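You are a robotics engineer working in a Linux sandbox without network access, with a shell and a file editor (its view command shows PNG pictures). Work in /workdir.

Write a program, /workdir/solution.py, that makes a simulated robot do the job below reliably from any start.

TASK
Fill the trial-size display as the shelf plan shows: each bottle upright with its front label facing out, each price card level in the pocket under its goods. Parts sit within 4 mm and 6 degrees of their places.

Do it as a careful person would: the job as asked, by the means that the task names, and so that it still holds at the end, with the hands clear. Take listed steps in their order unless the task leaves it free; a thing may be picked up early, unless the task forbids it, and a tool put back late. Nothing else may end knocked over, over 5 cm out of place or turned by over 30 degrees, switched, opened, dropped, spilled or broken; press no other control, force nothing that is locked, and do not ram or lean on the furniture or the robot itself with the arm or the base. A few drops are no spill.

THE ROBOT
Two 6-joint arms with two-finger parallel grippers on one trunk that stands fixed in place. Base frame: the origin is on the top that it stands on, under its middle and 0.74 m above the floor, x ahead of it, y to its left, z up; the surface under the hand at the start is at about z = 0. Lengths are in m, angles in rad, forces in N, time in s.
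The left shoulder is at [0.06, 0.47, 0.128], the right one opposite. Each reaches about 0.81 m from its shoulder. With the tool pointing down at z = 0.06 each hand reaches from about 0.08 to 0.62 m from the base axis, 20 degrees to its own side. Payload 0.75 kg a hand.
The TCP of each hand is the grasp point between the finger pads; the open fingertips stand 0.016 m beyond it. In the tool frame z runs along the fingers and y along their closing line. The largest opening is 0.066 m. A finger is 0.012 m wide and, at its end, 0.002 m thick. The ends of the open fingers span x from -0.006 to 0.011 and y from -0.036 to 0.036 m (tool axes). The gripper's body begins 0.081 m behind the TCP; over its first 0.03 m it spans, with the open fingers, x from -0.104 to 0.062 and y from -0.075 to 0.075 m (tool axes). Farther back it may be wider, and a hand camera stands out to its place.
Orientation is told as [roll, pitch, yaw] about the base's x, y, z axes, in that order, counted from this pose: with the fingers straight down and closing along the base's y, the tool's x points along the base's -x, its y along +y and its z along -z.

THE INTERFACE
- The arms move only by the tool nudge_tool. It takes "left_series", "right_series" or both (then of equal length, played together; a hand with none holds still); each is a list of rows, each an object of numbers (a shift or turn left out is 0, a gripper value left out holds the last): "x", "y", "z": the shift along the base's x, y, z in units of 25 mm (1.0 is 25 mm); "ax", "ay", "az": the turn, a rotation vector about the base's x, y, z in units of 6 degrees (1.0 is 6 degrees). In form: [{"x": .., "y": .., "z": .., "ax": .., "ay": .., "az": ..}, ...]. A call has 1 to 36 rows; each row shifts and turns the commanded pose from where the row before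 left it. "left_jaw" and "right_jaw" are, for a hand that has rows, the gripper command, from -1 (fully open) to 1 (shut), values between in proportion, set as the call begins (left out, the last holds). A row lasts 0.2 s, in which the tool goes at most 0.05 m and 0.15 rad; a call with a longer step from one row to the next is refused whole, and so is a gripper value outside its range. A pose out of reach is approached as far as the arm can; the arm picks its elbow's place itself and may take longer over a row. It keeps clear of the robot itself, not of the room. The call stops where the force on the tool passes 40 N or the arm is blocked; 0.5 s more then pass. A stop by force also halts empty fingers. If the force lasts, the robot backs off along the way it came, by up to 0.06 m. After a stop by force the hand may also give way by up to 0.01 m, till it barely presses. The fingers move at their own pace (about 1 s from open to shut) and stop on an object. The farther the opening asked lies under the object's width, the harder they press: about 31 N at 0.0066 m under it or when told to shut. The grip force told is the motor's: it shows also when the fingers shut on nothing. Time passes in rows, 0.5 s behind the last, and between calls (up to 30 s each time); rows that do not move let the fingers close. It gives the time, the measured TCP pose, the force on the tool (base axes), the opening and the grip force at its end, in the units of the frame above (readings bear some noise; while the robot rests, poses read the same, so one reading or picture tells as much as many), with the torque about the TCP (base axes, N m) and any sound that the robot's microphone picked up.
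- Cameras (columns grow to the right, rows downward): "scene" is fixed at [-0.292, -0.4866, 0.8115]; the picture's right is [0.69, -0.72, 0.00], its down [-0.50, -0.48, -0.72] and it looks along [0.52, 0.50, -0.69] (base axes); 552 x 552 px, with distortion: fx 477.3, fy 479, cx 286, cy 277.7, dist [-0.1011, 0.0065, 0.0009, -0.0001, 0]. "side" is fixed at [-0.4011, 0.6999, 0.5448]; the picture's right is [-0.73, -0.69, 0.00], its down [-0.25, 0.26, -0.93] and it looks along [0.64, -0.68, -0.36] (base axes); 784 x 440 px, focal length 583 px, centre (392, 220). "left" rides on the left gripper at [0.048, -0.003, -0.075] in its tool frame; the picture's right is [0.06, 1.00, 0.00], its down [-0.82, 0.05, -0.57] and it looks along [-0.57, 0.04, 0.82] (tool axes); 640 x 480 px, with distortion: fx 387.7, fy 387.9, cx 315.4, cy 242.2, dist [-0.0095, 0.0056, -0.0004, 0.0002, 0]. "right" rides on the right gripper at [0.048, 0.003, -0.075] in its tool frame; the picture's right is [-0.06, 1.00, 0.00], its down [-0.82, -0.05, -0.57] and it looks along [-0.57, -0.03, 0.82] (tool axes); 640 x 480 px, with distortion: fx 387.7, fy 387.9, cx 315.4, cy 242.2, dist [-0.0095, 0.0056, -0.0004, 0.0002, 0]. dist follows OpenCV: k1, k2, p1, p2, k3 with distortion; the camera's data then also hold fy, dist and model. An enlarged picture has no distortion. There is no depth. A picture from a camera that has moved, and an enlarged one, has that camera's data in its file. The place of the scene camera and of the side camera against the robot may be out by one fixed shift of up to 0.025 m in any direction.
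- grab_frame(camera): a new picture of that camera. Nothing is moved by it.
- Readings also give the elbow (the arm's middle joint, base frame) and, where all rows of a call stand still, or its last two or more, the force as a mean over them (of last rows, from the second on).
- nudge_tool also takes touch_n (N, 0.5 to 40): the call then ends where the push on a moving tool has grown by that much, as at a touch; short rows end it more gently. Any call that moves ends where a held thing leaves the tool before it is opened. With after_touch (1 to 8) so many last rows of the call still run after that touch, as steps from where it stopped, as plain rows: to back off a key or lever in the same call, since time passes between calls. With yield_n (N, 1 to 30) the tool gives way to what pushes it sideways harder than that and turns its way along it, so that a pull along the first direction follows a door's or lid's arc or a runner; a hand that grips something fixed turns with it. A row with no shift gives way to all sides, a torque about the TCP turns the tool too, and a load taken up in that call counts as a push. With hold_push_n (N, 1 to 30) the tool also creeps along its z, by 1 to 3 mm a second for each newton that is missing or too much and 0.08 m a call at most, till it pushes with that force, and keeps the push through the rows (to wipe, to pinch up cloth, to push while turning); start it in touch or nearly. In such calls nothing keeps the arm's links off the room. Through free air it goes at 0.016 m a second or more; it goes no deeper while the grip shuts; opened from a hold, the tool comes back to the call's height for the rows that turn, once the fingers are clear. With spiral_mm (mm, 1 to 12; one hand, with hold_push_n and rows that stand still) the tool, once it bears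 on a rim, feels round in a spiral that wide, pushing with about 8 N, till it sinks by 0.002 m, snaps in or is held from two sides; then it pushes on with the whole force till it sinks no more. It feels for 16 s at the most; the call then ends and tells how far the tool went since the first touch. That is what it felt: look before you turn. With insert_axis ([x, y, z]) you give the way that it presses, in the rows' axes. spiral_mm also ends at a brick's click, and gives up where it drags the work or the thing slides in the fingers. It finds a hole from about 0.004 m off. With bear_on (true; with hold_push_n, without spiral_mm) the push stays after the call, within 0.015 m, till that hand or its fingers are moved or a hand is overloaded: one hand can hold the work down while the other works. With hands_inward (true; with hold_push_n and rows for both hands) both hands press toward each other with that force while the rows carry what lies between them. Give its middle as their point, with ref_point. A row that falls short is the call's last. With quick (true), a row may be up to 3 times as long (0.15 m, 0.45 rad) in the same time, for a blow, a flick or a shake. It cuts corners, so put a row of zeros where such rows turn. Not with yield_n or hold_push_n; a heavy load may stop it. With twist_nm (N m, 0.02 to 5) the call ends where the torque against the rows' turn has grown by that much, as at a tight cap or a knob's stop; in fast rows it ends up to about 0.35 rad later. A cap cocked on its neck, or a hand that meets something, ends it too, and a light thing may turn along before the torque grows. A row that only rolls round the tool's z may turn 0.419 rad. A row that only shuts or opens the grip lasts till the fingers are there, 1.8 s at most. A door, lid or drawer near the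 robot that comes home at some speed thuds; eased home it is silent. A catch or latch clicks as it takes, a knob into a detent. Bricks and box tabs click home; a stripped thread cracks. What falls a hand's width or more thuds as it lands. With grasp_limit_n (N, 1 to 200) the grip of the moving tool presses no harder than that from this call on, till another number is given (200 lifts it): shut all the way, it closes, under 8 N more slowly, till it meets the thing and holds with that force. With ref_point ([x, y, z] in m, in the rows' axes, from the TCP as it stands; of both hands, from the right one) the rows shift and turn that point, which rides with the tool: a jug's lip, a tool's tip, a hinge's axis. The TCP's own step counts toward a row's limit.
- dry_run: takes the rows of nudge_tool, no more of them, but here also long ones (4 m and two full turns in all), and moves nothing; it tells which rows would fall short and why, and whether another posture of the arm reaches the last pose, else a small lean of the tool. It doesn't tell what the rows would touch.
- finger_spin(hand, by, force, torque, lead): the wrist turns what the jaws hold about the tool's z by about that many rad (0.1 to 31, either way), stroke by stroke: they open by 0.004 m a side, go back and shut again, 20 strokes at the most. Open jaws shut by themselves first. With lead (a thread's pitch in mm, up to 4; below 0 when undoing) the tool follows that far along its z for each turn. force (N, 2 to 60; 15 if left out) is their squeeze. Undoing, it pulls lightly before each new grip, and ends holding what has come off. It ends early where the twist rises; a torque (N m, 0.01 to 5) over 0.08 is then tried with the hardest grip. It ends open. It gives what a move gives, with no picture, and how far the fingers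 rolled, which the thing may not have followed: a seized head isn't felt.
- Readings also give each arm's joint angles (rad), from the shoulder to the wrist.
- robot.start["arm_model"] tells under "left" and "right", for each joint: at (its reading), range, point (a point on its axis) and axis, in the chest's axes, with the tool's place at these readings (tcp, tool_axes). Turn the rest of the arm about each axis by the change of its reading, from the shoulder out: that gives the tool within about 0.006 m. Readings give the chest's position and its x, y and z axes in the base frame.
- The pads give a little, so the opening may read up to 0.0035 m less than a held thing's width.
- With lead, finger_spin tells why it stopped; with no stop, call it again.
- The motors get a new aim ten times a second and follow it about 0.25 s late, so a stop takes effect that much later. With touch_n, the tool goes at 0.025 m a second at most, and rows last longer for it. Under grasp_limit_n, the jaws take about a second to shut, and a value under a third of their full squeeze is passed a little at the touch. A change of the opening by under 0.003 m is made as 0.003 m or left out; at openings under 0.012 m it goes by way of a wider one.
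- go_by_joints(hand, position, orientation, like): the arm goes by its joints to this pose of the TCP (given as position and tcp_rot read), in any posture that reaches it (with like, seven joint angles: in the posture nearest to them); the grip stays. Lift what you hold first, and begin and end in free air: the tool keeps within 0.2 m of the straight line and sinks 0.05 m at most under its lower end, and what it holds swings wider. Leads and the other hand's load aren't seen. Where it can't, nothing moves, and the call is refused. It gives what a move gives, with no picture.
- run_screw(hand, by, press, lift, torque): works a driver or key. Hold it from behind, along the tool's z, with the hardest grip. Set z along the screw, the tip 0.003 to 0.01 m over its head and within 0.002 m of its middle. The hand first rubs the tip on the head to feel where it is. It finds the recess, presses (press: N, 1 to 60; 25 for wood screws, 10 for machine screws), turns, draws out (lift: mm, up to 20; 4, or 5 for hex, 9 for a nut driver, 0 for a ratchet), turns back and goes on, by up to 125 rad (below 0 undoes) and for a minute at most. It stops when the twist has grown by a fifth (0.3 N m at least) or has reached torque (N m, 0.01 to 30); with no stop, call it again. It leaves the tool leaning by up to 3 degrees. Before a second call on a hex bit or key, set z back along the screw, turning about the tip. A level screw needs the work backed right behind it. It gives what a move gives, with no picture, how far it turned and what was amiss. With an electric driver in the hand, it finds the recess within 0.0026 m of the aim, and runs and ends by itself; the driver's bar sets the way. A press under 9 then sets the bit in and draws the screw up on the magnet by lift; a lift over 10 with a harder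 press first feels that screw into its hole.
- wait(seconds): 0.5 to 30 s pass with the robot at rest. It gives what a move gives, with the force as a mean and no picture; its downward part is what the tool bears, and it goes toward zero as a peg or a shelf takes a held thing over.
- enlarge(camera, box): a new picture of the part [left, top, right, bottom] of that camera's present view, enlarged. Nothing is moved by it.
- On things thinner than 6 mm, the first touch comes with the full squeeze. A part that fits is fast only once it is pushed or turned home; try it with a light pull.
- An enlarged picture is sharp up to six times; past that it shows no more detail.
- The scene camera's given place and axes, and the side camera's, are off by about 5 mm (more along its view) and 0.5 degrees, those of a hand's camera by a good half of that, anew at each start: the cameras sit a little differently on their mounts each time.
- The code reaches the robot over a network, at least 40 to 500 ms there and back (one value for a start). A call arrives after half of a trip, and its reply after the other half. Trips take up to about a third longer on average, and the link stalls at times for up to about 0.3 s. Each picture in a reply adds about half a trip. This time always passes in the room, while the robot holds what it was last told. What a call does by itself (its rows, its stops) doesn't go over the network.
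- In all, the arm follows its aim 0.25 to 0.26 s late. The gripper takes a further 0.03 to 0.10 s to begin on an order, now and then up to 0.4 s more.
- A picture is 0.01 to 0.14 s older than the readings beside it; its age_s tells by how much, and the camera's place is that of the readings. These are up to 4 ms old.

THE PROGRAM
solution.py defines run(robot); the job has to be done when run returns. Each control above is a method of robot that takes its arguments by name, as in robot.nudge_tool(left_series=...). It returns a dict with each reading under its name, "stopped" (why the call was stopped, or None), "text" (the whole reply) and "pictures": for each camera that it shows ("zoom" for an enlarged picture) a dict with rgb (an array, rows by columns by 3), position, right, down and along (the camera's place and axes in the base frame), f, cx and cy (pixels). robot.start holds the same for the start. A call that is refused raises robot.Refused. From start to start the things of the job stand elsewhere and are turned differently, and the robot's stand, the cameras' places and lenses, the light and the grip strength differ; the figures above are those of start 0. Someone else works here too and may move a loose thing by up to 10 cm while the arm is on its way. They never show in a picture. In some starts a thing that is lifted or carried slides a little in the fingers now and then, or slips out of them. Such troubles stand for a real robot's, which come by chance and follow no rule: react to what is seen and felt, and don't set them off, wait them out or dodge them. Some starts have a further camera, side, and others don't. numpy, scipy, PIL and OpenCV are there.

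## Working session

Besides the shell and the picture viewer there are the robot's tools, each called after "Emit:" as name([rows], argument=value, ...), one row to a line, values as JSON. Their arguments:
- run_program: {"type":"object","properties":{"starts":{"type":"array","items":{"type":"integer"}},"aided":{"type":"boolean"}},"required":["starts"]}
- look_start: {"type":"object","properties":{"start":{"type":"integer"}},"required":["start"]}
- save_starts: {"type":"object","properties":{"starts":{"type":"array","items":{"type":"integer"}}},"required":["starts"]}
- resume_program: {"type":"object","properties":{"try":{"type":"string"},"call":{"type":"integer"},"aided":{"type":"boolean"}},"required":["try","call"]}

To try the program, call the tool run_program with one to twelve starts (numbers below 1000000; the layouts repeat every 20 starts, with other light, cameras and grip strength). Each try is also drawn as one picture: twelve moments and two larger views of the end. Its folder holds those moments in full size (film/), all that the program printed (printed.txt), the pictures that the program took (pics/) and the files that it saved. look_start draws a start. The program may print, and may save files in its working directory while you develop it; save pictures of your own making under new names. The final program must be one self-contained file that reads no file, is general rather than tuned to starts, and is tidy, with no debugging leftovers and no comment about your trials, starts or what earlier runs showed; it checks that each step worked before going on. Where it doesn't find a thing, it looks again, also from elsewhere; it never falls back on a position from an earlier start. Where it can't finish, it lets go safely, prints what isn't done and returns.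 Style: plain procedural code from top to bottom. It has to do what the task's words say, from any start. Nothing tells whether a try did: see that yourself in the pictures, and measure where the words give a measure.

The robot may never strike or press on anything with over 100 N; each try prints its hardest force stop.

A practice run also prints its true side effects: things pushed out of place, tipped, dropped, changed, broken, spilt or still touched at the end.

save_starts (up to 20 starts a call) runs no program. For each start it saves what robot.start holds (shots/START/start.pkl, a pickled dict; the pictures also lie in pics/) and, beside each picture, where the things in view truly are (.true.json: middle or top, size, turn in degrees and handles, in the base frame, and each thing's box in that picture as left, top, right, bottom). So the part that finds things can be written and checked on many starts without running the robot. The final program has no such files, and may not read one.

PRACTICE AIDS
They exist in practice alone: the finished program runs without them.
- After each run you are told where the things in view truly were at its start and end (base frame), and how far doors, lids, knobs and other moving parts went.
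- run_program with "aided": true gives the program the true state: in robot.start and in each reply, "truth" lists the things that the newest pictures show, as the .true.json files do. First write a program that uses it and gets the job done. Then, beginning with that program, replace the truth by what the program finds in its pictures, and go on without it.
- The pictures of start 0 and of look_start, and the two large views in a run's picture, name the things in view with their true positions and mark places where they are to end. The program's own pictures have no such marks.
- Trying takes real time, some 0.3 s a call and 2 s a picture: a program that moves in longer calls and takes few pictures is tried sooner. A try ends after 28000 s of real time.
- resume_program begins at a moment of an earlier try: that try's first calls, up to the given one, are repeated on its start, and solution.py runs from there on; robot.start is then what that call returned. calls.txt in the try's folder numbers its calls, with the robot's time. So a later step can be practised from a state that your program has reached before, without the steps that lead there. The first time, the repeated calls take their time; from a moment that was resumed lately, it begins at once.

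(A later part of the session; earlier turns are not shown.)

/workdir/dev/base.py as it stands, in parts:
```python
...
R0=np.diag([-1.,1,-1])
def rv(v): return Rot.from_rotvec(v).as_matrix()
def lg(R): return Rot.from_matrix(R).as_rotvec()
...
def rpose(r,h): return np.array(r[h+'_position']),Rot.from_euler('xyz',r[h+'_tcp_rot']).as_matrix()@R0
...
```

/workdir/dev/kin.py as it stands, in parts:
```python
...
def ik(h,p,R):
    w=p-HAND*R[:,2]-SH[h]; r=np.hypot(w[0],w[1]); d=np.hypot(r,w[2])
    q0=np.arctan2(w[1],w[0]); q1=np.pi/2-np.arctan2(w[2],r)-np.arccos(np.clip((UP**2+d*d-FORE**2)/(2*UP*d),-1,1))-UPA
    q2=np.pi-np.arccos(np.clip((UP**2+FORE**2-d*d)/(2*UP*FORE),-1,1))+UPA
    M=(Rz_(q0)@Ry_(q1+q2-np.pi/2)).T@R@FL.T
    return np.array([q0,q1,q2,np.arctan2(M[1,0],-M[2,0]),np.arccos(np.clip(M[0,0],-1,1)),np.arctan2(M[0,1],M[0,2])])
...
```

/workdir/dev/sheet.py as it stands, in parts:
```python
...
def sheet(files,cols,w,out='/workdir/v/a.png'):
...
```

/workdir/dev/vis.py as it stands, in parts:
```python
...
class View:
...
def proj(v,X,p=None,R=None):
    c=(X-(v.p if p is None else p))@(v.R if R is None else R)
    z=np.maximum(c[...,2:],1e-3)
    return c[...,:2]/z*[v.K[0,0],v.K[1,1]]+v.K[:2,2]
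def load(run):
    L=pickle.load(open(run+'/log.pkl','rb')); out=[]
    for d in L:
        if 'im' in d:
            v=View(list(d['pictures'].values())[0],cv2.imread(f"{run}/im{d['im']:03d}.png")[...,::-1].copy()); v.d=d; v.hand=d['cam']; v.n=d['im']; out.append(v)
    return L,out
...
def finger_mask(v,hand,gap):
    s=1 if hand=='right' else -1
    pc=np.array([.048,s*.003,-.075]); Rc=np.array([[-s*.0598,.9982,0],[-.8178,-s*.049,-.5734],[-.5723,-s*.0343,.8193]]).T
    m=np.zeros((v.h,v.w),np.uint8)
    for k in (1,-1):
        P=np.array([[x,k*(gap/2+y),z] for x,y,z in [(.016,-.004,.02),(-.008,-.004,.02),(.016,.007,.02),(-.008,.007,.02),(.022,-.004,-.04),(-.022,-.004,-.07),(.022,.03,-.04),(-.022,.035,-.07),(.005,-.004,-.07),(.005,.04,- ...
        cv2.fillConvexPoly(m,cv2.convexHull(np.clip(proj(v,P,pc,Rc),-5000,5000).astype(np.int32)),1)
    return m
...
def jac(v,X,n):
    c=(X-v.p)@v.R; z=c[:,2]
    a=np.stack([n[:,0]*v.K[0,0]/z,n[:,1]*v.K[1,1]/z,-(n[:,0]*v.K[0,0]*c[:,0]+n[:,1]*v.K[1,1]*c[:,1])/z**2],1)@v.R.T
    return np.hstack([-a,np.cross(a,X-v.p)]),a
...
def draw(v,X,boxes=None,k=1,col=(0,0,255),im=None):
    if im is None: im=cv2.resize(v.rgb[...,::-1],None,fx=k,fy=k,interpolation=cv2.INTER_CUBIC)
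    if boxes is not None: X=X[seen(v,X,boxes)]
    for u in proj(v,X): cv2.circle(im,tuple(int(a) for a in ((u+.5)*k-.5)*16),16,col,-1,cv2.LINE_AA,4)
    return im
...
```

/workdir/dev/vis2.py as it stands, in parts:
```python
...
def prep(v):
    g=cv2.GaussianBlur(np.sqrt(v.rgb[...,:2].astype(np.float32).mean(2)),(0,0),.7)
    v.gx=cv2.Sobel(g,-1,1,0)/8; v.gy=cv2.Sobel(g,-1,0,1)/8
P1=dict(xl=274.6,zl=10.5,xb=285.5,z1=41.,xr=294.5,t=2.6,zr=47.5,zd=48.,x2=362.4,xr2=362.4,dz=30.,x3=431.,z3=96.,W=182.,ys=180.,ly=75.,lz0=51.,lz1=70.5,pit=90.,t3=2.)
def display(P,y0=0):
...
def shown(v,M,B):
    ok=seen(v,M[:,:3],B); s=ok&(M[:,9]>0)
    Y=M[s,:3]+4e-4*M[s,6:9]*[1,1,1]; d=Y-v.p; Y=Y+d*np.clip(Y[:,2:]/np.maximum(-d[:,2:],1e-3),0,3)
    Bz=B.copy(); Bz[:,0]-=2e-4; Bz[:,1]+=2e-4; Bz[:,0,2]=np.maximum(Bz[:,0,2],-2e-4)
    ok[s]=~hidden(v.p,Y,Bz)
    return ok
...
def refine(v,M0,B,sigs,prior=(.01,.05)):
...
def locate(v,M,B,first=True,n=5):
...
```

Emit:
run_program(starts=[4,2,26], aided=true)

```text
start 4: the program ran to its end; ended at 190 s after 148 calls; force stops 0; side effects: none; picture: runs/006_start4/film.png
truly, at the start (base frame, m): trial floor cleaner bottle middle [0.119, -0.234, 0.073], turned -85.0 degrees; trial floor cleaner bottle middle [0.375, 0.241, 0.073], turned 174.0 degrees; trial floor cleaner price card middle [0.202, -0.066, 0.031], turned -90.0 degrees; trial disinfectant bottle middle [0.103, 0.201, 0.066], turned 72.0 degrees; trial disinfectant bottle middle [0.49, -0.324, 0.066], turned -171.0 degrees; trial disinfectant price card middle [0.202, 0.118, 0.031], turned -90.0 degrees; trial toilet cleaner bottle middle [0.385, -0.275, 0.075], turned -161.0 degrees; trial toilet cleaner bottle middle [0.285, 0.304, 0.075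], turned -58.0 degrees; trial toilet cleaner price card middle [0.202, -0.158, 0.031], turned -90.0 degrees; trial bathroom cleaner bottle middle [0.206, -0.265, 0.073], turned 103.0 degrees; trial bathroom cleaner bottle middle [0.542, 0.262, 0.073], turned -151.0 degrees; trial bathroom cleaner price card middle [0.202, 0.026, 0.031], turned -90.0 degrees; lime tester bottle middle [0.38, -0.455, 0.046], turned -110.0 degrees; lavender tester bottle middle [0.3, -0.455, 0.046], turned -78.0 degrees; purple spray cap middle [0.355, -0.53, 0.013], turned -90.0 degrees; sandal tester bottle middle [0.22, -0.455, 0.046], turned -82.0 degrees
truly, at the end (base frame, m): trial floor cleaner bottle middle [0.119, -0.234, 0.073], turned -85.0 degrees; trial floor cleaner bottle middle [0.375, 0.241, 0.073], turned 174.0 degrees; trial floor cleaner price card middle [0.202, -0.066, 0.031], turned -90.0 degrees; trial disinfectant bottle middle [0.103, 0.201, 0.066], turned 72.0 degrees; trial disinfectant bottle middle [0.49, -0.324, 0.066], turned -171.0 degrees; trial disinfectant price card middle [0.202, 0.118, 0.031], turned -90.0 degrees; trial toilet cleaner bottle middle [0.385, -0.275, 0.075], turned -161.0 degrees; trial toilet cleaner bottle middle [0.285, 0.304, 0.075], turned -58.0 degrees; trial toilet cleaner price card middle [0.202, -0.158, 0.031], turned -90.0 degrees; trial bathroom cleaner bottle middle [0.206, -0.265, 0.073], turned 103.0 degrees; trial bathroom cleaner bottle middle [0.542, 0.262, 0.073], turned -151.0 degrees; trial bathroom cleaner price card middle [0.202, 0.026, 0.031], turned -90.0 degrees; sandal tester bottle middle [0.22, -0.455, 0.046], turned -82.0 degrees; lavender tester bottle middle [0.3, -0.455, 0.046], turned -78.0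 degrees; green spray cap middle [0.235, -0.53, 0.013], turned -90.0 degrees; lime tester bottle middle [0.38, -0.455, 0.046], turned -110.0 degrees
ght [ 0.34 -0.04  0.22] err mm [-1.  -2.5 -2.3] deg [-1.6  0.4 -0.3] None [-4.3, -7.5, -3.1]
right [ 0.34 -0.04  0.22] err mm [  0.5   1.4 -11.2] deg [-2.9  0.8 -0.4] None [5.9, 8.6, 3.3]
right [ 0.36 -0.11  0.24] err mm [-2.9 -0.8 -2.2] deg [-1.1  0.2 -0.4] None [-5.5, -7.2, -3.1]
right [ 0.3  -0.07  0.14] err mm [-0.1 -2.6 -8.5] deg [-2.6  0.8  0.1] None [6.0, 8.9, 0.0]
right [ 0.3  -0.07  0.14] err mm [-2. -3. -1.] deg [-0.3 -0.3 -0.3] None [-5.1, -7.7, -3.2]
right [ 0.3  -0.09  0.14] err mm [-1.  -0.3 -8.8] deg [-0.6  1.2  0.1] None [5.6, 7.5, 0.1]
right [ 0.26 -0.09  0.22] err mm [  0.7  -0.5 -11.2] deg [-1.6  0.1  0.1] None [0.8, 2.0, -3.6]
right [ 0.266 -0.091  0.216] err mm [-0.6 -1.5 -6.7] deg [-1.3 -0.1 -0. ] None [3.1, 4.8, 0.2]
    [ 0.2  1.  -1.3] [-0.3 -0.1 -0. ]
    [ 1.   0.7 -0.8] [ 0.   0.3 -0.1]
    [1.1 0.5 1.4] [ 0.2 -0.1 -0.1]
right [ 0.26  -0.09   0.215] err mm [ 0.1  1.6 -0.4] deg [-0.4 -0.3 -0. ] None [2.5, 4.6, 2.3]
    [-0.9 -0.3 -4.3] [-0.8  0.1  0.1]
    [ 0.2 -0.6 -2.2] [-0.2  0.2  0. ]
    [ 0.1 -0.7 -1.9] [-0.2  0.2  0. ]
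right [ 0.257 -0.095  0.219] err mm [ 1.3  2.1 -5.1] deg [-0.9 -0.   0.1] None [5.4, 11.1, 1.7]
    [-0.6 -1.1 -0.1] [-0.5 -0.2  0.1]
    [-1.6  0.1 -0.7] [-0.1  0.1 -0.1]
    [-0.5 -0.6 -0.7] [-0.1  0.1 -0.1]
right [ 0.254 -0.089  0.225] err mm [-1.9 -2.9 -1.2] deg [-0.4 -0.4 -0. ] None [-5.0, -7.9, -4.7]
    [-0.6  0.7 -0.3] [-0.2 -0.3 -0. ]
    [-0.4  0.7 -0.2] [-0.2 -0.3 -0. ]
    [-0.1  0.4 -0.1] [ 0.1  0.2 -0. ]
right [ 0.253 -0.087  0.224] err mm [-1.6 -0.5 -0.2] deg [-0.2 -0.2  0.1] None [3.2, 4.6, 3.2]
    [-1.6 -0.7 -0.4] [-0.3 -0.2  0.1]
    [ 0.6 -0.9  0.9] [-0.1 -0.1 -0.3]
    [ 0.3 -0.4  1. ] [0. 0. 0.]
right [ 0.251 -0.088  0.218] err mm [-1.4  0.3 -2.9] deg [-0.7 -0.2 -0. ] None [3.0, 8.2, 4.1]
    [-0.9 -0.1 -2.8] [-0.6  0.2  0. ]
    [ 0.4  0.2 -2.6] [-0.4  0.   0. ]
    [ 0.4  0.1 -2.2] [-0.3  0.   0. ]
right [ 0.246 -0.094  0.218] err mm [ 0.4 -0.2 -6.7] deg [-1.4  0.   0. ] None [4.9, 9.8, 3.8]
    [-0.8 -0.2 -1. ] [-0.3 -0.1 -0. ]
    [-0.3 -0.2  0.4] [-0.2 -0.1 -0. ]
    [-0.4 -0.1  0.8] [ 0.1  0.2 -0. ]
right [ 0.242 -0.104  0.215] err mm [ 1.2  0.2 -3.7] deg [-1.  0.  0.] None [2.8, 6.8, 1.5]
    [ 0.3 -1.2  1.1] [-0.3 -0.4 -0.1]
    [-1.2  0.3  1.1] [ 0.1 -0.  -0.1]
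    [-1.1  0.5  1.1] [ 0.2 -0.  -0.1]
right [ 0.25 -0.2   0.28] err mm [ 1.4  1.5 -0.6] deg [-0.4 -0.1  0.3] None [4.7, 7.2, 3.4]
right [ 0.2 -0.4  0.3] err mm [ 1.6 -1.2  3.7] deg [ 0.2 -0.7  0.3] None [3.0, 2.6, 3.6]

start 2: the program ran to its end; ended at 178 s after 148 calls; force stops 0; side effects: none; picture: runs/006_start2/film.png
truly, at the start (base frame, m): trial floor cleaner bottle middle [0.118, -0.145, 0.073], turned -69.0 degrees; trial floor cleaner bottle middle [0.384, 0.3, 0.073], turned -73.0 degrees; trial floor cleaner price card middle [0.202, -0.016, 0.031], turned -90.0 degrees; trial disinfectant bottle middle [0.122, 0.198, 0.066], turned 71.0 degrees; trial disinfectant bottle middle [0.525, -0.259, 0.066], turned -158.0 degrees; trial disinfectant price card middle [0.202, 0.168, 0.031], turned -90.0 degrees; trial toilet cleaner bottle middle [0.369, -0.256, 0.075], turned 44.0 degrees; trial toilet cleaner bottle middle [0.28, 0.309, 0.075], turned -96.0 degrees; trial toilet cleaner price card middle [0.202, -0.108, 0.031], turned -90.0 degrees; trial bathroom cleaner bottle middle [0.21, -0.196, 0.073], turned 78.0 degrees; trial bathroom cleaner bottle middle [0.466, 0.288, 0.073], turned -96.0 degrees; trial bathroom cleaner price card middle [0.202, 0.076, 0.031], turned -90.0 degrees; shelf plan middle [0.59, 0.03, 0.133], turned -86.0 degrees; lavender tester bottle middle [0.3, -0.405, 0.046], turned -78.0 degrees; sandal tester bottle middle [0.22, -0.405, 0.046], turned -82.0 degrees; lime tester bottle middle [0.38, -0.405, 0.046], turned -110.0 degrees
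truly, at the end (base frame, m): trial floor cleaner bottle middle [0.118, -0.145, 0.073], turned -69.0 degrees; trial floor cleaner bottle middle [0.384, 0.3, 0.073], turned -73.0 degrees; trial floor cleaner price card middle [0.202, -0.016, 0.031], turned -90.0 degrees; trial disinfectant bottle middle [0.122, 0.198, 0.066], turned 71.0 degrees; trial disinfectant bottle middle [0.525, -0.259, 0.066], turned -158.0 degrees; trial disinfectant price card middle [0.202, 0.168, 0.031], turned -90.0 degrees; trial toilet cleaner bottle middle [0.369, -0.256, 0.075], turned 44.0 degrees; trial toilet cleaner bottle middle [0.28, 0.309, 0.075], turned -96.0 degrees; trial toilet cleaner price card middle [0.202, -0.108, 0.031], turned -90.0 degrees; trial bathroom cleaner bottle middle [0.21, -0.196, 0.073], turned 78.0 degrees; trial bathroom cleaner bottle middle [0.466, 0.288, 0.073], turned -96.0 degrees; trial bathroom cleaner price card middle [0.202, 0.076, 0.031], turned -90.0 degrees; sandal tester bottle middle [0.22, -0.405, 0.046], turned -82.0 degrees; lavender tester bottle middle [0.3, -0.405, 0.046], turned -78.0 degrees; green spray cap middle [0.235, -0.48, 0.013], turned -90.0 degrees; orange spray cap middle [0.295, -0.48, 0.013], turned -90.0 degrees
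-1.1 -3.9 -4.1] deg [-1.6 -0.1 -0.5] None [-5.0, -9.7, -4.1]
right [ 0.34 -0.02  0.22] err mm [  1.9  -0.4 -12.3] deg [-2.5  0.4 -0.3] None [7.2, 10.0, 3.7]
right [ 0.36  -0.085  0.24 ] err mm [-2.6 -1.9 -3.2] deg [-0.9 -0.1 -0.5] None [-7.0, -9.4, -5.3]
right [ 0.3   -0.045  0.14 ] err mm [ -0.2  -4.1 -11.3] deg [-2.5  0.  -0. ] None [5.6, 10.0, 0.7]
right [ 0.3   -0.045  0.14 ] err mm [-1.2 -5.  -2.9] deg [-0.1  0.  -0.3] None [-3.8, -8.9, -2.5]
right [ 0.3   -0.065  0.14 ] err mm [-1.5 -1.3 -9.2] deg [-1.   1.5 -0.1] None [5.8, 10.1, 0.7]
right [ 0.26  -0.065  0.22 ] err mm [ -0.5  -1.  -12.9] deg [-1.6  0.6  0. ] None [-0.3, 0.2, -4.8]
right [ 0.267 -0.063  0.218] err mm [-2.8 -2.  -4.3] deg [-0.6  0.1  0. ] None [-3.9, -7.6, -5.3]
    [ 0.3 -0.8  2.7] [ 0.2 -0.3 -0.1]
    [ 1.  -0.3  2. ] [ 0.2 -0.3 -0.1]
    [ 0.3  0.5 -1.5] [-0.1  0.1  0.4]
right [ 0.264 -0.062  0.218] err mm [ 0.6 -0.6 -5.2] deg [-0.8  0.1 -0.1] None [5.6, 8.3, 3.0]
    [ 0.1 -0.4 -3.2] [-0.4 -0.1 -0.1]
    [-1.5 -0.3 -2.3] [-0.4  0.3  0.2]
    [-0.9  0.3 -1.3] [-0.1  0.2  0.2]
right [ 0.262 -0.056  0.221] err mm [-1.2 -3.  -1.8] deg [-0.2 -0.   0.3] None [-4.9, -9.7, -5.0]
    [-0.5 -0.5 -0.1] [-0.2 -0.2 -0.3]
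    [-0.2  0.6 -0.6] [-0.1 -0.1  0.1]
    [-0.   0.7  0.5] [-0.1 -0.1  0.1]
right [ 0.261 -0.057  0.214] err mm [ 0.1  0.1 -9.6] deg [-1.   0.2  0.1] None [6.2, 11.7, 4.8]
    [-1.6 -1.7 -4.3] [-0.6  0.3  0.2]
    [-0.1 -0.5  2.3] [ 0.2 -0.1 -0.1]
    [-0.  -0.4  2.8] [ 0.2 -0.1 -0.2]
right [ 0.258 -0.054  0.209] err mm [ 1.4 -2.7 -0.8] deg [ 0.1 -0.2 -0.1] None [0.9, 1.9, 1.3]
    [-2.3 -1.4 -1.3] [-0.2 -0.1  0.3]
    [-1.3  1.  -0.5] [-0.1 -0.   0.1]
    [ 0.2 -0.  -0.4] [-0.1  0.  -0.2]
right [ 0.263 -0.051  0.202] err mm [-1.7 -0.6  2.7] deg [ 0.3 -0.3 -0.2] None [0.1, 0.5, 3.1]
    [ 0.7 -1.1 -2.8] [-0.3 -0.   0.3]
    [ 0.2 -1.1 -2.8] [-0.4  0.1  0. ]
    [ 0.6 -0.6 -0.5] [-0.2  0.   0. ]
right [ 0.269 -0.05   0.205] err mm [-3.  -2.6 -1.9] deg [-0.3  0.  -0.1] None [-4.8, -10.3, -4.8]
    [ 1.2 -0.6 -0.7] [-0.2 -0.1 -0.1]
    [1.6 0.4 0.7] [ 0.1 -0.2 -0.1]
    [0.7 0.9 0.4] [ 0.1 -0.1  0.1]
right [ 0.268 -0.047  0.204] err mm [-0.6 -1.1 -1.7] deg [ 0.1 -0.2  0.2] None [2.3, 5.5, 3.5]
    [-0.8 -2.1 -0.5] [-0.5  0.1 -0.3]
    [-0.3 -1.1 -0. ] [-0.3  0.  -0.1]
    [1.3 2.  0.3] [ 0.5 -0.4 -0.1]
right [ 0.25 -0.2   0.28] err mm [-0.2  2.5 -0.6] deg [ 0.  -0.1  0.1] None [5.0, 6.6, 3.7]
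right [ 0.2 -0.4  0.3] err mm [0.  0.5 2.6] deg [ 0.6 -0.6  0. ] None [2.9, 2.4, 4.4]

start 26: the program ran to its end; ended at 150 s after 148 calls; force stops 0; side effects: none; picture: runs/006_start26/film.png
truly, at the start (base frame, m): trial floor cleaner bottle middle [0.14, -0.246, 0.073], turned -41.0 degrees; trial floor cleaner bottle middle [0.388, 0.293, 0.073], turned 52.0 degrees; trial floor cleaner price card middle [0.202, -0.066, 0.031], turned -90.0 degrees; trial disinfectant bottle middle [0.162, 0.273, 0.066], turned -109.0 degrees; trial disinfectant bottle middle [0.433, -0.352, 0.066], turned -133.0 degrees; trial disinfectant price card middle [0.202, 0.118, 0.031], turned -90.0 degrees; trial toilet cleaner bottle middle [0.385, -0.262, 0.075], turned -133.0 degrees; trial toilet cleaner bottle middle [0.3, 0.212, 0.075], turned -102.0 degrees; trial toilet cleaner price card middle [0.202, -0.158, 0.031], turned -90.0 degrees; trial bathroom cleaner bottle middle [0.29, -0.321, 0.073], turned 97.0 degrees; trial bathroom cleaner bottle middle [0.421, 0.21, 0.073], turned -118.0 degrees; trial bathroom cleaner price card middle [0.202, 0.026, 0.031], turned -90.0 degrees; lavender tester bottle middle [0.3, -0.455, 0.046], turned -78.0 degrees; lime tester bottle middle [0.38, -0.455, 0.046], turned -110.0 degrees; sandal tester bottle middle [0.22, -0.455, 0.046], turned -82.0 degrees; orange spray cap middle [0.295, -0.53, 0.013], turned -90.0 degrees
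truly, at the end (base frame, m): trial floor cleaner bottle middle [0.14, -0.246, 0.073], turned -41.0 degrees; trial floor cleaner bottle middle [0.388, 0.293, 0.073], turned 52.0 degrees; trial floor cleaner price card middle [0.202, -0.066, 0.031], turned -90.0 degrees; trial disinfectant bottle middle [0.162, 0.273, 0.066], turned -109.0 degrees; trial disinfectant bottle middle [0.433, -0.352, 0.066], turned -133.0 degrees; trial disinfectant price card middle [0.202, 0.118, 0.031], turned -90.0 degrees; trial toilet cleaner bottle middle [0.385, -0.262, 0.075], turned -133.0 degrees; trial toilet cleaner bottle middle [0.3, 0.212, 0.075], turned -102.0 degrees; trial toilet cleaner price card middle [0.202, -0.158, 0.031], turned -90.0 degrees; trial bathroom cleaner bottle middle [0.29, -0.321, 0.073], turned 97.0 degrees; trial bathroom cleaner bottle middle [0.421, 0.21, 0.073], turned -118.0 degrees; trial bathroom cleaner price card middle [0.202, 0.026, 0.031], turned -90.0 degrees; sandal tester bottle middle [0.22, -0.455, 0.046], turned -82.0 degrees; lavender tester bottle middle [0.3, -0.455, 0.046], turned -78.0 degrees; green spray cap middle [0.235, -0.53, 0.013], turned -90.0 degrees; lime tester bottle middle [0.38, -0.455, 0.046], turned -110.0 degrees
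 [ 0.34 -0.04  0.22] err mm [-2.3 -4.7 -4.3] deg [-1.8  0.2 -0.2] None [-5.3, -8.7, -4.5]
right [ 0.34 -0.04  0.22] err mm [  0.6  -0.7 -12.2] deg [-2.6  0.5 -0.7] None [6.7, 9.9, 2.9]
right [ 0.36 -0.11  0.24] err mm [-3.5 -2.  -2.7] deg [-1.  -0.  -0.2] None [-6.2, -8.0, -4.3]
right [ 0.3  -0.07  0.14] err mm [-0.8 -3.8 -8.1] deg [-2.3  0.5  0. ] None [5.7, 9.3, 0.6]
right [ 0.3  -0.07  0.14] err mm [-2.4 -4.5 -2.3] deg [-0.3 -0.2 -0.3] None [-5.3, -9.3, -2.8]
right [ 0.3  -0.09  0.14] err mm [-0.8 -0.2 -9.5] deg [-0.7  1.6  0. ] None [4.6, 7.3, -0.9]
right [ 0.26 -0.09  0.22] err mm [ -0.2  -2.5 -12.2] deg [-1.4  0.4  0.3] None [0.3, 0.2, -3.2]
right [ 0.26  -0.086  0.219] err mm [-0.8 -3.4 -5.6] deg [-0.7 -0.   0.3] None [-2.1, -5.2, -4.6]
    [-0.1 -0.2  3.3] [ 0.2 -0.2 -0.1]
    [0.4 0.7 3.3] [ 0.5 -0.4 -0.1]
    [0.3 0.5 0.9] [-0.  -0.1 -0.2]
right [ 0.26  -0.082  0.221] err mm [-1.1 -3.4 -1.8] deg [-0.4 -0.2 -0.1] None [-2.1, -6.1, -3.3]
    [-0.1  0.2  0.3] [-0.2 -0.2  0.1]
    [-0.1  0.3  0.4] [-0.2 -0.2  0.1]
    [-0.6  1.3  0.4] [0.2 0.2 0.1]
right [ 0.258 -0.085  0.23 ] err mm [ 1.2  1.2 -7.6] deg [-0.8 -0.   0.1] None [4.9, 10.3, 2.0]
    [-1.  -1.8 -2.5] [-0.6  0.2  0.1]
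    [-1.1 -1.4 -0.8] [-0.5  0.2 -0.1]
    [-0.1  0.6  0.2] [ 0.1 -0.1 -0.1]
right [ 0.254 -0.089  0.229] err mm [ 0.9  0.5 -7.1] deg [-0.8  0.1 -0.1] None [6.6, 10.6, 3.5]
    [-1.2 -1.6 -3.1] [-0.7  0.3  0.2]
    [-0.5 -0.6 -1.1] [-0.2  0.1  0.2]
    [-0.   0.8  1.7] [ 0.3 -0.1  0. ]
right [ 0.257 -0.093  0.232] err mm [-0.9  0.  -4.5] deg [-0.5  0.  -0.1] None [2.2, 4.9, 0.8]
    [-1.1 -0.5 -3.4] [-0.7  0.1 -0.1]
    [-0.1 -0.6 -2. ] [-0.4  0.2  0.3]
    [0.5 0.6 0.4] [-0.   0.1  0.1]
right [ 0.258 -0.097  0.229] err mm [-0.9  0.8 -6.3] deg [-0.9  0.3  0.1] None [5.0, 10.5, 4.8]
    [-0.9 -0.5 -3.4] [-0.7 -0.   0.1]
    [ 0.9 -0.8 -0.8] [-0.3  0.  -0.2]
    [ 0.4 -0.7  0.6] [ 0.   0.  -0.2]
right [ 0.256 -0.101  0.234] err mm [ 0.6  0.7 -5.3] deg [-0.6  0.  -0.2] None [3.7, 6.9, 1.4]
    [-0.4 -0.8 -5.1] [-1.   0.2  0.1]
    [-1.3 -0.9 -0.1] [-0.1  0.2  0.1]
    [-0.3 -0.4  2. ] [0.3 0.  0.1]
right [ 0.259 -0.101  0.226] err mm [-1.5 -1.4  0.1] deg [-0.3 -0.4 -0. ] None [2.1, 5.9, 3.7]
    [-1.6 -1.3  0. ] [-0.2 -0.3  0.1]
    [-0.2 -0.6 -0.7] [0.1 0.2 0.1]
    [ 0.1  0.  -0.6] [ 0.1  0.2 -0. ]
right [ 0.25 -0.2   0.28] err mm [ 1.6  3.3 -2.7] deg [-0.5 -0.1 -0.1] None [5.1, 7.7, 3.2]
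right [ 0.2 -0.4  0.3] err mm [ 2.5 -0.7  3.1] deg [ 0.1 -0.7  0.1] None [2.9, 2.4, 3.6]
```

```bash
cd /workdir; cat > dev/fit3.py <<'E'
import sys; sys.path.insert(0,'/workdir/dev')
from vis2 import *; from sheet import sheet
V=[]
for run,y0 in (('runs/004_start1',-.02),('runs/005_start9',.08),('runs/006_start4',-.02),('runs/006_start2',.03),('runs/006_start26',-.02)):
    for v in load(run)[1]:
        if v.d['box'] is None: v.y0=y0; v.run=run; v.free&=1-finger_mask(v,v.hand,.066); prep(v); V.append(v)
P=dict(P1)
names=[k for k in P if k not in('x2','pit','t3','z1','xb')]
for rnd in range(3):
    for v in V: locate(v,*display(P,v.y0),rnd==0,3)
    for sig in (2,1.5,1,1):
        X0=display(P)[0][:,:3]; dX=np.stack([(display({**P,k:P[k]+1})[0][:,:3]-X0) for k in names],2)
        A=np.eye(len(names))*20;b=-20*np.array([P[k]-P1[k] for k in names])
        for v in V:
            if v.q<.7: continue
            M,B=display(P,v.y0); X=M[:,:3]; refine(v,M,B,[sig]); ok,u,n,m,c=v.fit
            at=((proj(v,X[ok])-u)*n).sum(1); J,a=jac(v,X[ok],n); G=np.einsum('ij,ijk->ik',a,dX[ok]); w=c[:,None]*.3
            H=J.T@(J*w)+np.diag([1e4]*3+[400]*3); C=G.T@(J*w)@np.linalg.inv(H)
            A=A+G.T@(G*w)-C@(J*w).T@G; b=b+(G*w).T@(m-at)-C@(J*w).T@(m-at)
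        d=np.linalg.solve(A,b)*1.5
        for k,x in zip(names,d): P[k]+=x
    print(np.mean([v.q for v in V]).round(3),{k:round(float(x),1) for k,x in P.items()})
for v in V: locate(v,*display(P,v.y0),False,3)
pickle.dump((P,[dict(p=v.p,R=v.R,p0=v.p0,R0=v.R0,H=v.H,q=v.q,d=v.d,run=v.run,hand=v.hand,n=v.n) for v in V]),open('dev/fit3.pkl','wb'))
def dr(v):
    M,B=display(P,v.y0); return draw(v,M[shown(v,M,B),:3],k=2)
sheet([dr(v) for v in (V[5],V[6],V[43],V[60])],2,800)
E
time python3 dev/fit3.py
```

```text
1.089 {'xl': 274.3, 'zl': 11.3, 'xb': 285.5, 'z1': 41.0, 'xr': 293.9, 't': 2.7, 'zr': 47.1, 'zd': 48.8, 'x2': 362.4, 'xr2': 362.8, 'dz': 30.2, 'x3': 430.9, 'z3': 94.3, 'W': 181.0, 'ys': 180.0, 'ly': 75.3, 'lz0': 51.3, 'lz1': 70.8, 'pit': 90.0, 't3': 2.0}
1.172 {'xl': 274.4, 'zl': 11.3, 'xb': 285.5, 'z1': 41.0, 'xr': 293.9, 't': 2.7, 'zr': 47.0, 'zd': 48.8, 'x2': 362.4, 'xr2': 362.8, 'dz': 30.2, 'x3': 430.9, 'z3': 94.3, 'W': 181.0, 'ys': 179.9, 'ly': 75.3, 'lz0': 51.3, 'lz1': 70.7, 'pit': 90.0, 't3': 2.0}
1.171 {'xl': 274.4, 'zl': 11.3, 'xb': 285.5, 'z1': 41.0, 'xr': 293.9, 't': 2.7, 'zr': 47.0, 'zd': 48.8, 'x2': 362.4, 'xr2': 362.8, 'dz': 30.2, 'x3': 430.9, 'z3': 94.3, 'W': 181.0, 'ys': 179.9, 'ly': 75.3, 'lz0': 51.3, 'lz1': 70.7, 'pit': 90.0, 't3': 2.0}
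real	2m11.711s
user	2m10.779s
sys	0m1.281s
```

View /workdir/v/a.png

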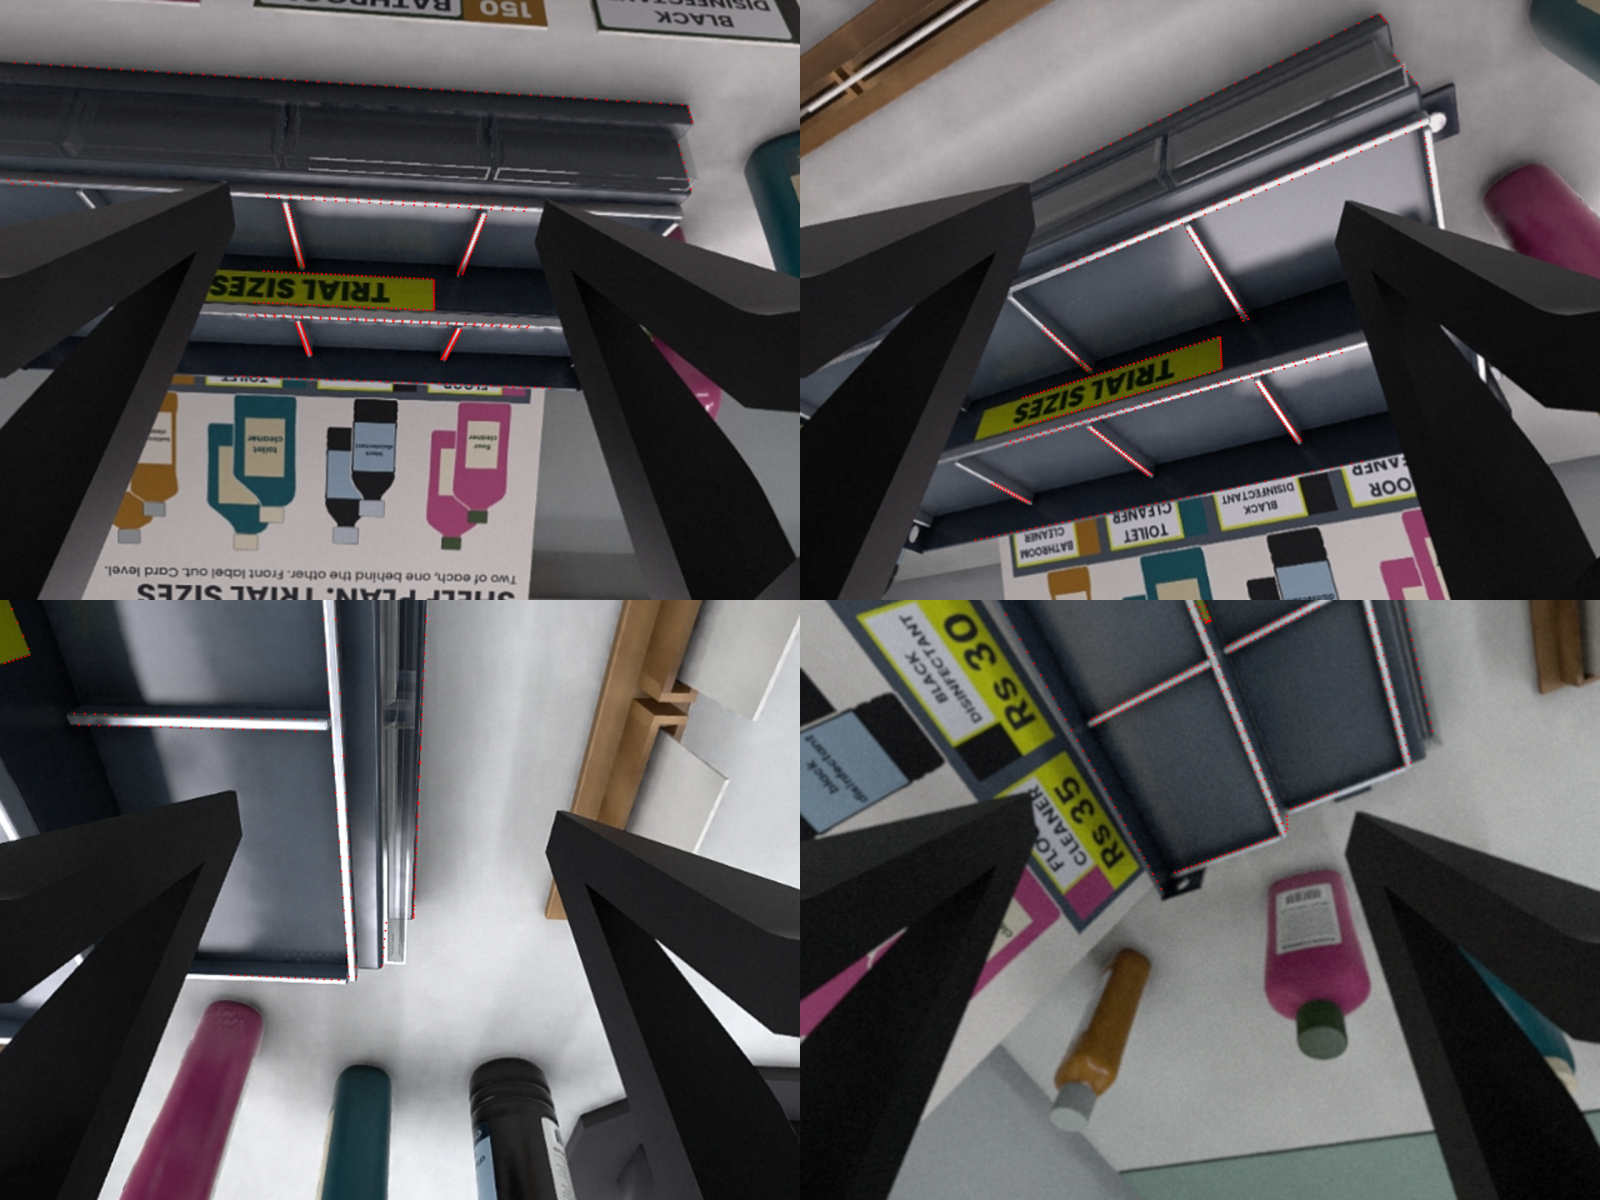

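```bash
cd /workdir; cat > dev/k2.py <<'E'
import sys; sys.path.insert(0,'/workdir/dev')
from kin import *
np.set_printoptions(suppress=True,linewidth=220)
P,V=pickle.load(open('dev/fit3.pkl','rb'))
for run,h in (('runs/006_start4','right'),('runs/006_start26','left')):
  print(run,h)
  for v in V:
    if v['run']!=run or v['hand']!=h: continue
    p,R=rpose(v['d']['reading'],h); Rm=R.T@v['R0']; pm=R.T@(v['p0']-p)
    Rt=v['R']@Rm.T; pt=v['p']-Rt@pm
    q=ik(h,p,R); sd=np.sqrt(np.diag(np.linalg.inv(v['H']+1e-3*np.eye(6))))
    print(v['n'],round(v['q'],2),'q',q.round(2),'dTCP',((pt-p)*1e3).round(1),'dR',np.degrees(lg(Rt@R.T)).round(1),'tool',np.degrees(lg(R.T@Rt)).round(1),'dq',((ik(h,pt,Rt)-q)*1e3).round().astype(int),'sd',(sd[:3].max()*1e3).round(1))
print(pm,Rm)
E
python3 dev/k2.py
```

```text
runs/006_start4 right
24 1.16 q [ 0.95 -0.11  1.59 -0.01  1.67  0.51] dTCP [ 5.2 -7.2  0.6] dR [-1.2  3.1  0.3] tool [-0.2  3.3 -0.3] dq [-45  24 -28  30  53 -46] sd 1.6
25 1.26 q [ 1.06  0.1   1.48 -0.01  1.58  1.06] dTCP [ 4.3 -9.2 -1.5] dR [-1.5  2.3  0. ] tool [ 1.5  2.3 -0.1] dq [-33   9  -6  21  39 -33] sd 1.4
26 1.27 q [ 1.08  0.38  1.08 -0.01  1.69  1.07] dTCP [ 6.7 -9.2 -0.3] dR [-1.5  2.8  0.2] tool [ 1.5  2.8 -0.2] dq [-35  19 -28  29  56 -35] sd 0.7
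27 1.29 q [ 1.2   0.11  1.59 -0.34  1.35  1.25] dTCP [  6.8 -11.2  -2.1] dR [-1.7  2.1 -0.7] tool [1.8 2.1 0.1] dq [-37   3  -4  27  32 -40] sd 0.7
28 1.28 q [0.92 0.18 1.38 0.   1.41 0.93] dTCP [ 3.4 -8.7 -2.3] dR [-1.1  2.2  0.2] tool [1.1 2.2 0. ] dq [-29  11 -11  24  40 -31] sd 0.9
29 1.15 q [ 0.85  0.18  1.37  0.01  1.59 -0.19] dTCP [ 1.8 -5.2 -1.5] dR [-1.   2.4  0.2] tool [-1.6  2.1 -0.2] dq [-21  19 -21  19  43 -22] sd 0.7
30 1.05 q [ 0.75  0.02  1.5   0.11  1.5  -0.65] dTCP [ 0.2 -3.8 -2. ] dR [-0.8  2.3  0.5] tool [-2.2  1.1 -0.1] dq [-18  18 -16  19  40 -20] sd 0.6
31 1.31 q [0.9  0.02 1.63 0.05 1.07 1.42] dTCP [ 2.8 -9.4 -4.9] dR [-1.1  1.8  0.2] tool [1.8 1.  0.2] dq [-29   3   4  26  29 -35] sd 0.8
32 1.19 q [0.99 0.25 1.34 0.02 1.15 2.56] dTCP [  0.9 -11.   -5.2] dR [-1.3  1.7  0.2] tool [ 1.7 -1.3  0.2] dq [-22  -8  20  22  23 -26] sd 0.6
33 1.16 q [0.93 0.24 1.39 0.19 1.07 2.46] dTCP [  0.4 -10.2  -4.9] dR [-1.   1.7  0.5] tool [ 1.7 -1.   0.2] dq [-22  -6  18  24  26 -29] sd 0.5
34 1.29 q [0.87 0.27 1.19 0.02 1.53 1.93] dTCP [  0.6 -10.8  -2. ] dR [-0.9  1.9  0.4] tool [ 2.1  0.2 -0.2] dq [-25  -5  12  19  27 -29] sd 1.3
35 1.28 q [0.95 0.23 1.62 0.21 1.06 2.43] dTCP [ -0.4 -10.7  -3.3] dR [-0.9  1.7  0.3] tool [ 1.7 -0.9  0.3] dq [-21  -7  19  19  24 -27] sd 0.6
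36 1.32 q [ 1.03  0.38  1.34 -0.01  1.42  1.04] dTCP [ 5.1 -9.8 -0.5] dR [-1.2  2.5 -0.1] tool [1.2 2.5 0. ] dq [-32   9 -12  25  44 -34] sd 0.4
37 1.27 q [ 1.    0.35  1.42  0.01  1.39 -0.57] dTCP [ 1.6 -5.7 -1.3] dR [-1.5  2.1 -0.1] tool [-2.1  1.5  0.1] dq [-17  16 -20  16  45 -18] sd 0.4
38 1.24 q [ 1.09  0.26  1.29 -0.01  1.62  1.09] dTCP [ 7.  -8.9  0.9] dR [-1.7  3.2  0. ] tool [ 1.7  3.2 -0.1] dq [-39  22 -34  32  64 -39] sd 0.7
39 1.26 q [ 1.07  0.25  1.28 -0.    1.61  1.07] dTCP [ 7.  -8.7  0.6] dR [-1.7  3.1  0.1] tool [ 1.7  3.1 -0.1] dq [-39  25 -36  32  66 -38] sd 0.7
40 1.25 q [1.08 0.24 1.3  0.   1.6  1.08] dTCP [ 6.9 -8.6  1. ] dR [-1.7  3.1  0.1] tool [ 1.7  3.1 -0.1] dq [-39  23 -36  32  66 -38] sd 0.7
41 1.25 q [1.09 0.22 1.32 0.   1.61 1.09] dTCP [ 6.5 -9.   0.2] dR [-1.6  2.9  0.1] tool [ 1.6  2.9 -0.1] dq [-38  19 -26  30  58 -38] sd 0.8
42 1.23 q [1.1  0.24 1.27 0.   1.63 1.1 ] dTCP [ 6.7 -8.7  0.4] dR [-1.6  2.9  0.2] tool [ 1.6  2.9 -0.1] dq [-37  19 -28  30  58 -37] sd 0.9
43 1.25 q [1.1  0.24 1.27 0.   1.64 1.1 ] dTCP [ 5.4 -9.2 -0.6] dR [-1.6  2.4  0.1] tool [ 1.6  2.4 -0.1] dq [-32  11 -14  24  46 -32] sd 0.9
44 1.28 q [ 1.11  0.24  1.3  -0.    1.61  1.11] dTCP [ 5.  -9.3 -1.2] dR [-1.6  2.2  0.1] tool [ 1.6  2.2 -0.1] dq [-31   9  -8  21  42 -31] sd 0.8
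45 1.26 q [1.11 0.2  1.34 0.   1.6  1.11] dTCP [ 5.2 -9.1 -1.2] dR [-1.6  2.2  0.1] tool [ 1.6  2.2 -0.1] dq [-31   9  -8  21  41 -31] sd 0.9
46 1.25 q [1.11 0.16 1.4  0.   1.57 1.11] dTCP [ 5.1 -9.4 -1.8] dR [-1.6  2.1  0. ] tool [ 1.6  2.1 -0. ] dq [-32   9  -5  20  39 -32] sd 0.9
runs/006_start26 left
1 1.05 q [-0.98 -0.07  1.53  0.01  1.67 -0.55] dTCP [ 1.8 -3.4 -0.7] dR [ 1.3 -3.5 -0.9] tool [-2.7 -2.6  0.9] dq [-39   3   1  65 -17 -17] sd 2.5
2 1.08 q [-1.09  0.16  1.4   0.01  1.6  -1.09] dTCP [ 1.  -1.4 -2.2] dR [ 0.7 -3.8 -1.4] tool [-0.7 -3.8  1.4] dq [-31  -8  20  64 -31  -7] sd 1.6
3 1.13 q [-1.1   0.46  0.95  0.01  1.74 -1.1 ] dTCP [ 3.8 -2.7  1.2] dR [ 0.7 -2.2 -1. ] tool [-0.7 -2.2  1. ] dq [-12  14 -27  41   6  13] sd 0.7
4 1.12 q [-1.22  0.18  1.5   0.34  1.38 -1.27] dTCP [ 0.7 -3.3  2.7] dR [ 0.4 -3.2 -2.2] tool [ 0.4 -3.3  2.1] dq [-24  -5  12  56 -20   0] sd 0.7
5 1.18 q [-0.96  0.24  1.3   0.    1.43 -0.96] dTCP [ 1.  -0.9 -0.3] dR [ 1.  -3.3 -1.4] tool [-0.8 -3.1  1.9] dq [-24  -9  17  57 -27   1] sd 0.9
6 1.09 q [-0.89  0.24  1.3  -0.    1.61  0.16] dTCP [ 3.1 -2.2 -0.8] dR [ 1.  -3.  -1.4] tool [-3.1 -0.6  1.3] dq [-22  -1   5  52 -23   3] sd 0.7
7 1.01 q [-0.78  0.06  1.45 -0.11  1.5   0.61] dTCP [ 2.2 -1.9 -1.4] dR [ 1.3 -3.1 -1.1] tool [-3.   0.7  1.7] dq [-26  -4   9  55 -26  -1] sd 0.6
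8 1.22 q [-0.94  0.07  1.56 -0.04  1.08 -1.46] dTCP [-0.8 -0.7 -0.9] dR [ 1.2 -3.3 -1.6] tool [ 0.7 -2.5  2.8] dq [-24  -9  19  59 -26  -1] sd 0.9
9 1.17 q [-1.01  0.31  1.25 -0.01  1.18 -2.58] dTCP [-3.  -2.7 -0.1] dR [ 1.2 -3.3 -1.3] tool [ 2.6 -0.7  2.6] dq [-29  -6  13  62 -20  -6] sd 0.7
10 1.16 q [-0.96  0.3   1.31 -0.18  1.1  -2.49] dTCP [-3.6 -1.7 -1.8] dR [ 1.2 -3.3 -1.3] tool [ 2.4 -0.9  2.8] dq [-28 -10  20  62 -26  -5] sd 0.6
11 1.23 q [-0.9   0.34  1.08 -0.01  1.57 -1.96] dTCP [-0.9 -1.8 -0.6] dR [ 1.5 -3.  -1. ] tool [ 1.8 -2.7  1.4] dq [-28  -6  14  59 -18  -3] sd 1.6
12 1.19 q [-0.97  0.29  1.54 -0.2   1.08 -2.47] dTCP [-2.6 -1.3 -2.3] dR [ 1.1 -3.4 -1.9] tool [ 2.6 -1.1  2.8] dq [-29  -7  15  62 -26  -7] sd 0.7
13 1.12 q [-1.06  0.45  1.24  0.02  1.47 -1.06] dTCP [ 1.6 -1.5  0.1] dR [ 0.6 -2.8 -1.8] tool [-0.6 -2.8  1.8] dq [-18  -4   7  48 -18   8] sd 0.5
14 1.12 q [-1.03  0.4   1.34 -0.01  1.42  0.54] dTCP [ 2.3 -3.8 -0.9] dR [ 0.6 -3.2 -1.9] tool [-3.2  0.6  1.9] dq [-23   2   0  55 -21   1] sd 0.4
15 1.06 q [-1.11  0.33  1.18  0.01  1.66 -1.11] dTCP [ 0.6 -1.5 -1.8] dR [ 0.5 -3.7 -1.4] tool [-0.5 -3.7  1.2] dq [-27 -10  23  61 -33  -2] sd 0.8
16 1.08 q [-1.11  0.32  1.17 -0.    1.65 -1.12] dTCP [ 0.7 -1.3 -1.6] dR [ 0.4 -3.6 -1.2] tool [-0.4 -3.6  1.3] dq [-27 -11  23  61 -32  -1] sd 0.8
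17 1.05 q [-1.11  0.31  1.2   0.    1.64 -1.11] dTCP [ 0.8 -1.1 -1.7] dR [ 0.4 -3.7 -1.3] tool [-0.4 -3.7  1.3] dq [-27 -12  25  61 -34  -1] sd 0.8
18 1.07 q [-1.11  0.32  1.19 -0.    1.63 -1.11] dTCP [ 0.7 -1.4 -1.9] dR [ 0.4 -3.7 -1.3] tool [-0.4 -3.6  1.3] dq [-27 -12  25  61 -35  -1] sd 0.8
19 1.06 q [-1.11  0.3   1.2  -0.01  1.63 -1.11] dTCP [ 1.1 -1.4 -1.7] dR [ 0.4 -3.7 -1.3] tool [-0.4 -3.7  1.3] dq [-26 -10  22  61 -32  -1] sd 0.8
20 1.07 q [-1.11  0.3   1.21 -0.    1.62 -1.11] dTCP [ 0.8 -1.  -1.7] dR [ 0.4 -3.7 -1.3] tool [-0.4 -3.6  1.4] dq [-26 -12  25  61 -34  -1] sd 0.8
21 1.07 q [-1.12  0.29  1.24 -0.    1.62 -1.12] dTCP [ 0.9 -1.2 -1.9] dR [ 0.4 -3.7 -1.4] tool [-0.4 -3.7  1.4] dq [-27 -11  24  61 -34  -1] sd 0.8
22 1.05 q [-1.12  0.27  1.26 -0.    1.6  -1.12] dTCP [ 1.  -1.1 -1.7] dR [ 0.4 -3.6 -1.4] tool [-0.4 -3.6  1.4] dq [-27 -11  23  61 -33  -1] sd 0.8
23 1.05 q [-1.12  0.25  1.29  0.    1.6  -1.12] dTCP [ 1.  -0.7 -1.8] dR [ 0.3 -3.7 -1.5] tool [-0.3 -3.7  1.5] dq [-27 -13  26  61 -35  -1] sd 0.8
[ 0.0477063  -0.00295279 -0.07590606] [[ 0.05980072 -0.81648181 -0.5742659 ]
 [ 0.99820908  0.0498261   0.03310577]
 [ 0.00158317 -0.57521719  0.81799919]]
```

```bash
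cd /workdir; cat > dev/f1.py <<'E'
import sys; sys.path.insert(0,'/workdir/dev')
from vis2 import *; from sheet import sheet
np.set_printoptions(suppress=True,linewidth=220)
ims=[]
for s in range(20):
    d=pickle.load(open(f'shots/{s}/start.pkl','rb')); o=[]
    for h in ('left','right'):
        c=d['pictures'][h]; p,R=rpose(d,h); v=View(c,c['rgb'])
        o+=[(R.T@(v.p-p)*1e3).round(1),np.degrees(lg(R.T@v.R@rv([0,0,-np.pi/2]))).round(1),c['f'],c['cx'],c['cy'],c['rgb'].shape[1]]
        if s<12 and h=='right': ims.append((255*(v.rgb[120:260,150:500,::-1]/255)**.6).astype(np.uint8))
    if s<7: print(s,*o)
sheet(ims,4,420)
E
python3 dev/f1.py
```

```text
0 [ 47.4  -2.5 -76.2] [ -1.1 -35.   -3.3] 387.7 315.4 242.2 640 [ 47.7   1.3 -75.2] [  1.  -35.    3.4] 387.7 315.4 242.2 640
1 [ 47.6  -2.7 -76. ] [ -1.1 -35.   -3.3] 387.7 315.4 242.2 640 [ 48.7   1.9 -75. ] [  1.  -35.1   3.3] 387.7 315.4 242.2 640
2 [ 47.5  -2.9 -76. ] [ -1.  -35.1  -3.3] 387.7 315.4 242.2 640 [ 48.7   2.7 -75.2] [  1.1 -35.1   3.2] 387.7 315.4 242.2 640
3 [ 47.4  -2.9 -75.8] [ -1.  -35.1  -3.3] 387.7 315.4 242.2 640 [ 46.7   3.4 -75.4] [  1.1 -35.1   3.2] 387.7 315.4 242.2 640
4 [ 47.6  -2.8 -76.5] [ -1.1 -35.   -3.3] 387.7 315.4 242.2 640 [ 46.    3.1 -75. ] [  1.  -34.9   3.3] 387.7 315.4 242.2 640
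5 [ 47.7  -2.7 -75.9] [ -1.1 -35.1  -3.3] 387.7 315.4 242.2 640 [ 46.3   3.  -75.2] [  1.  -35.1   3.3] 387.7 315.4 242.2 640
6 [ 47.4  -2.7 -76.2] [ -1.1 -35.   -3.3] 387.7 315.4 242.2 640 [ 48.8   3.5 -74.9] [  1.  -34.9   3.3] 387.7 315.4 242.2 640
```

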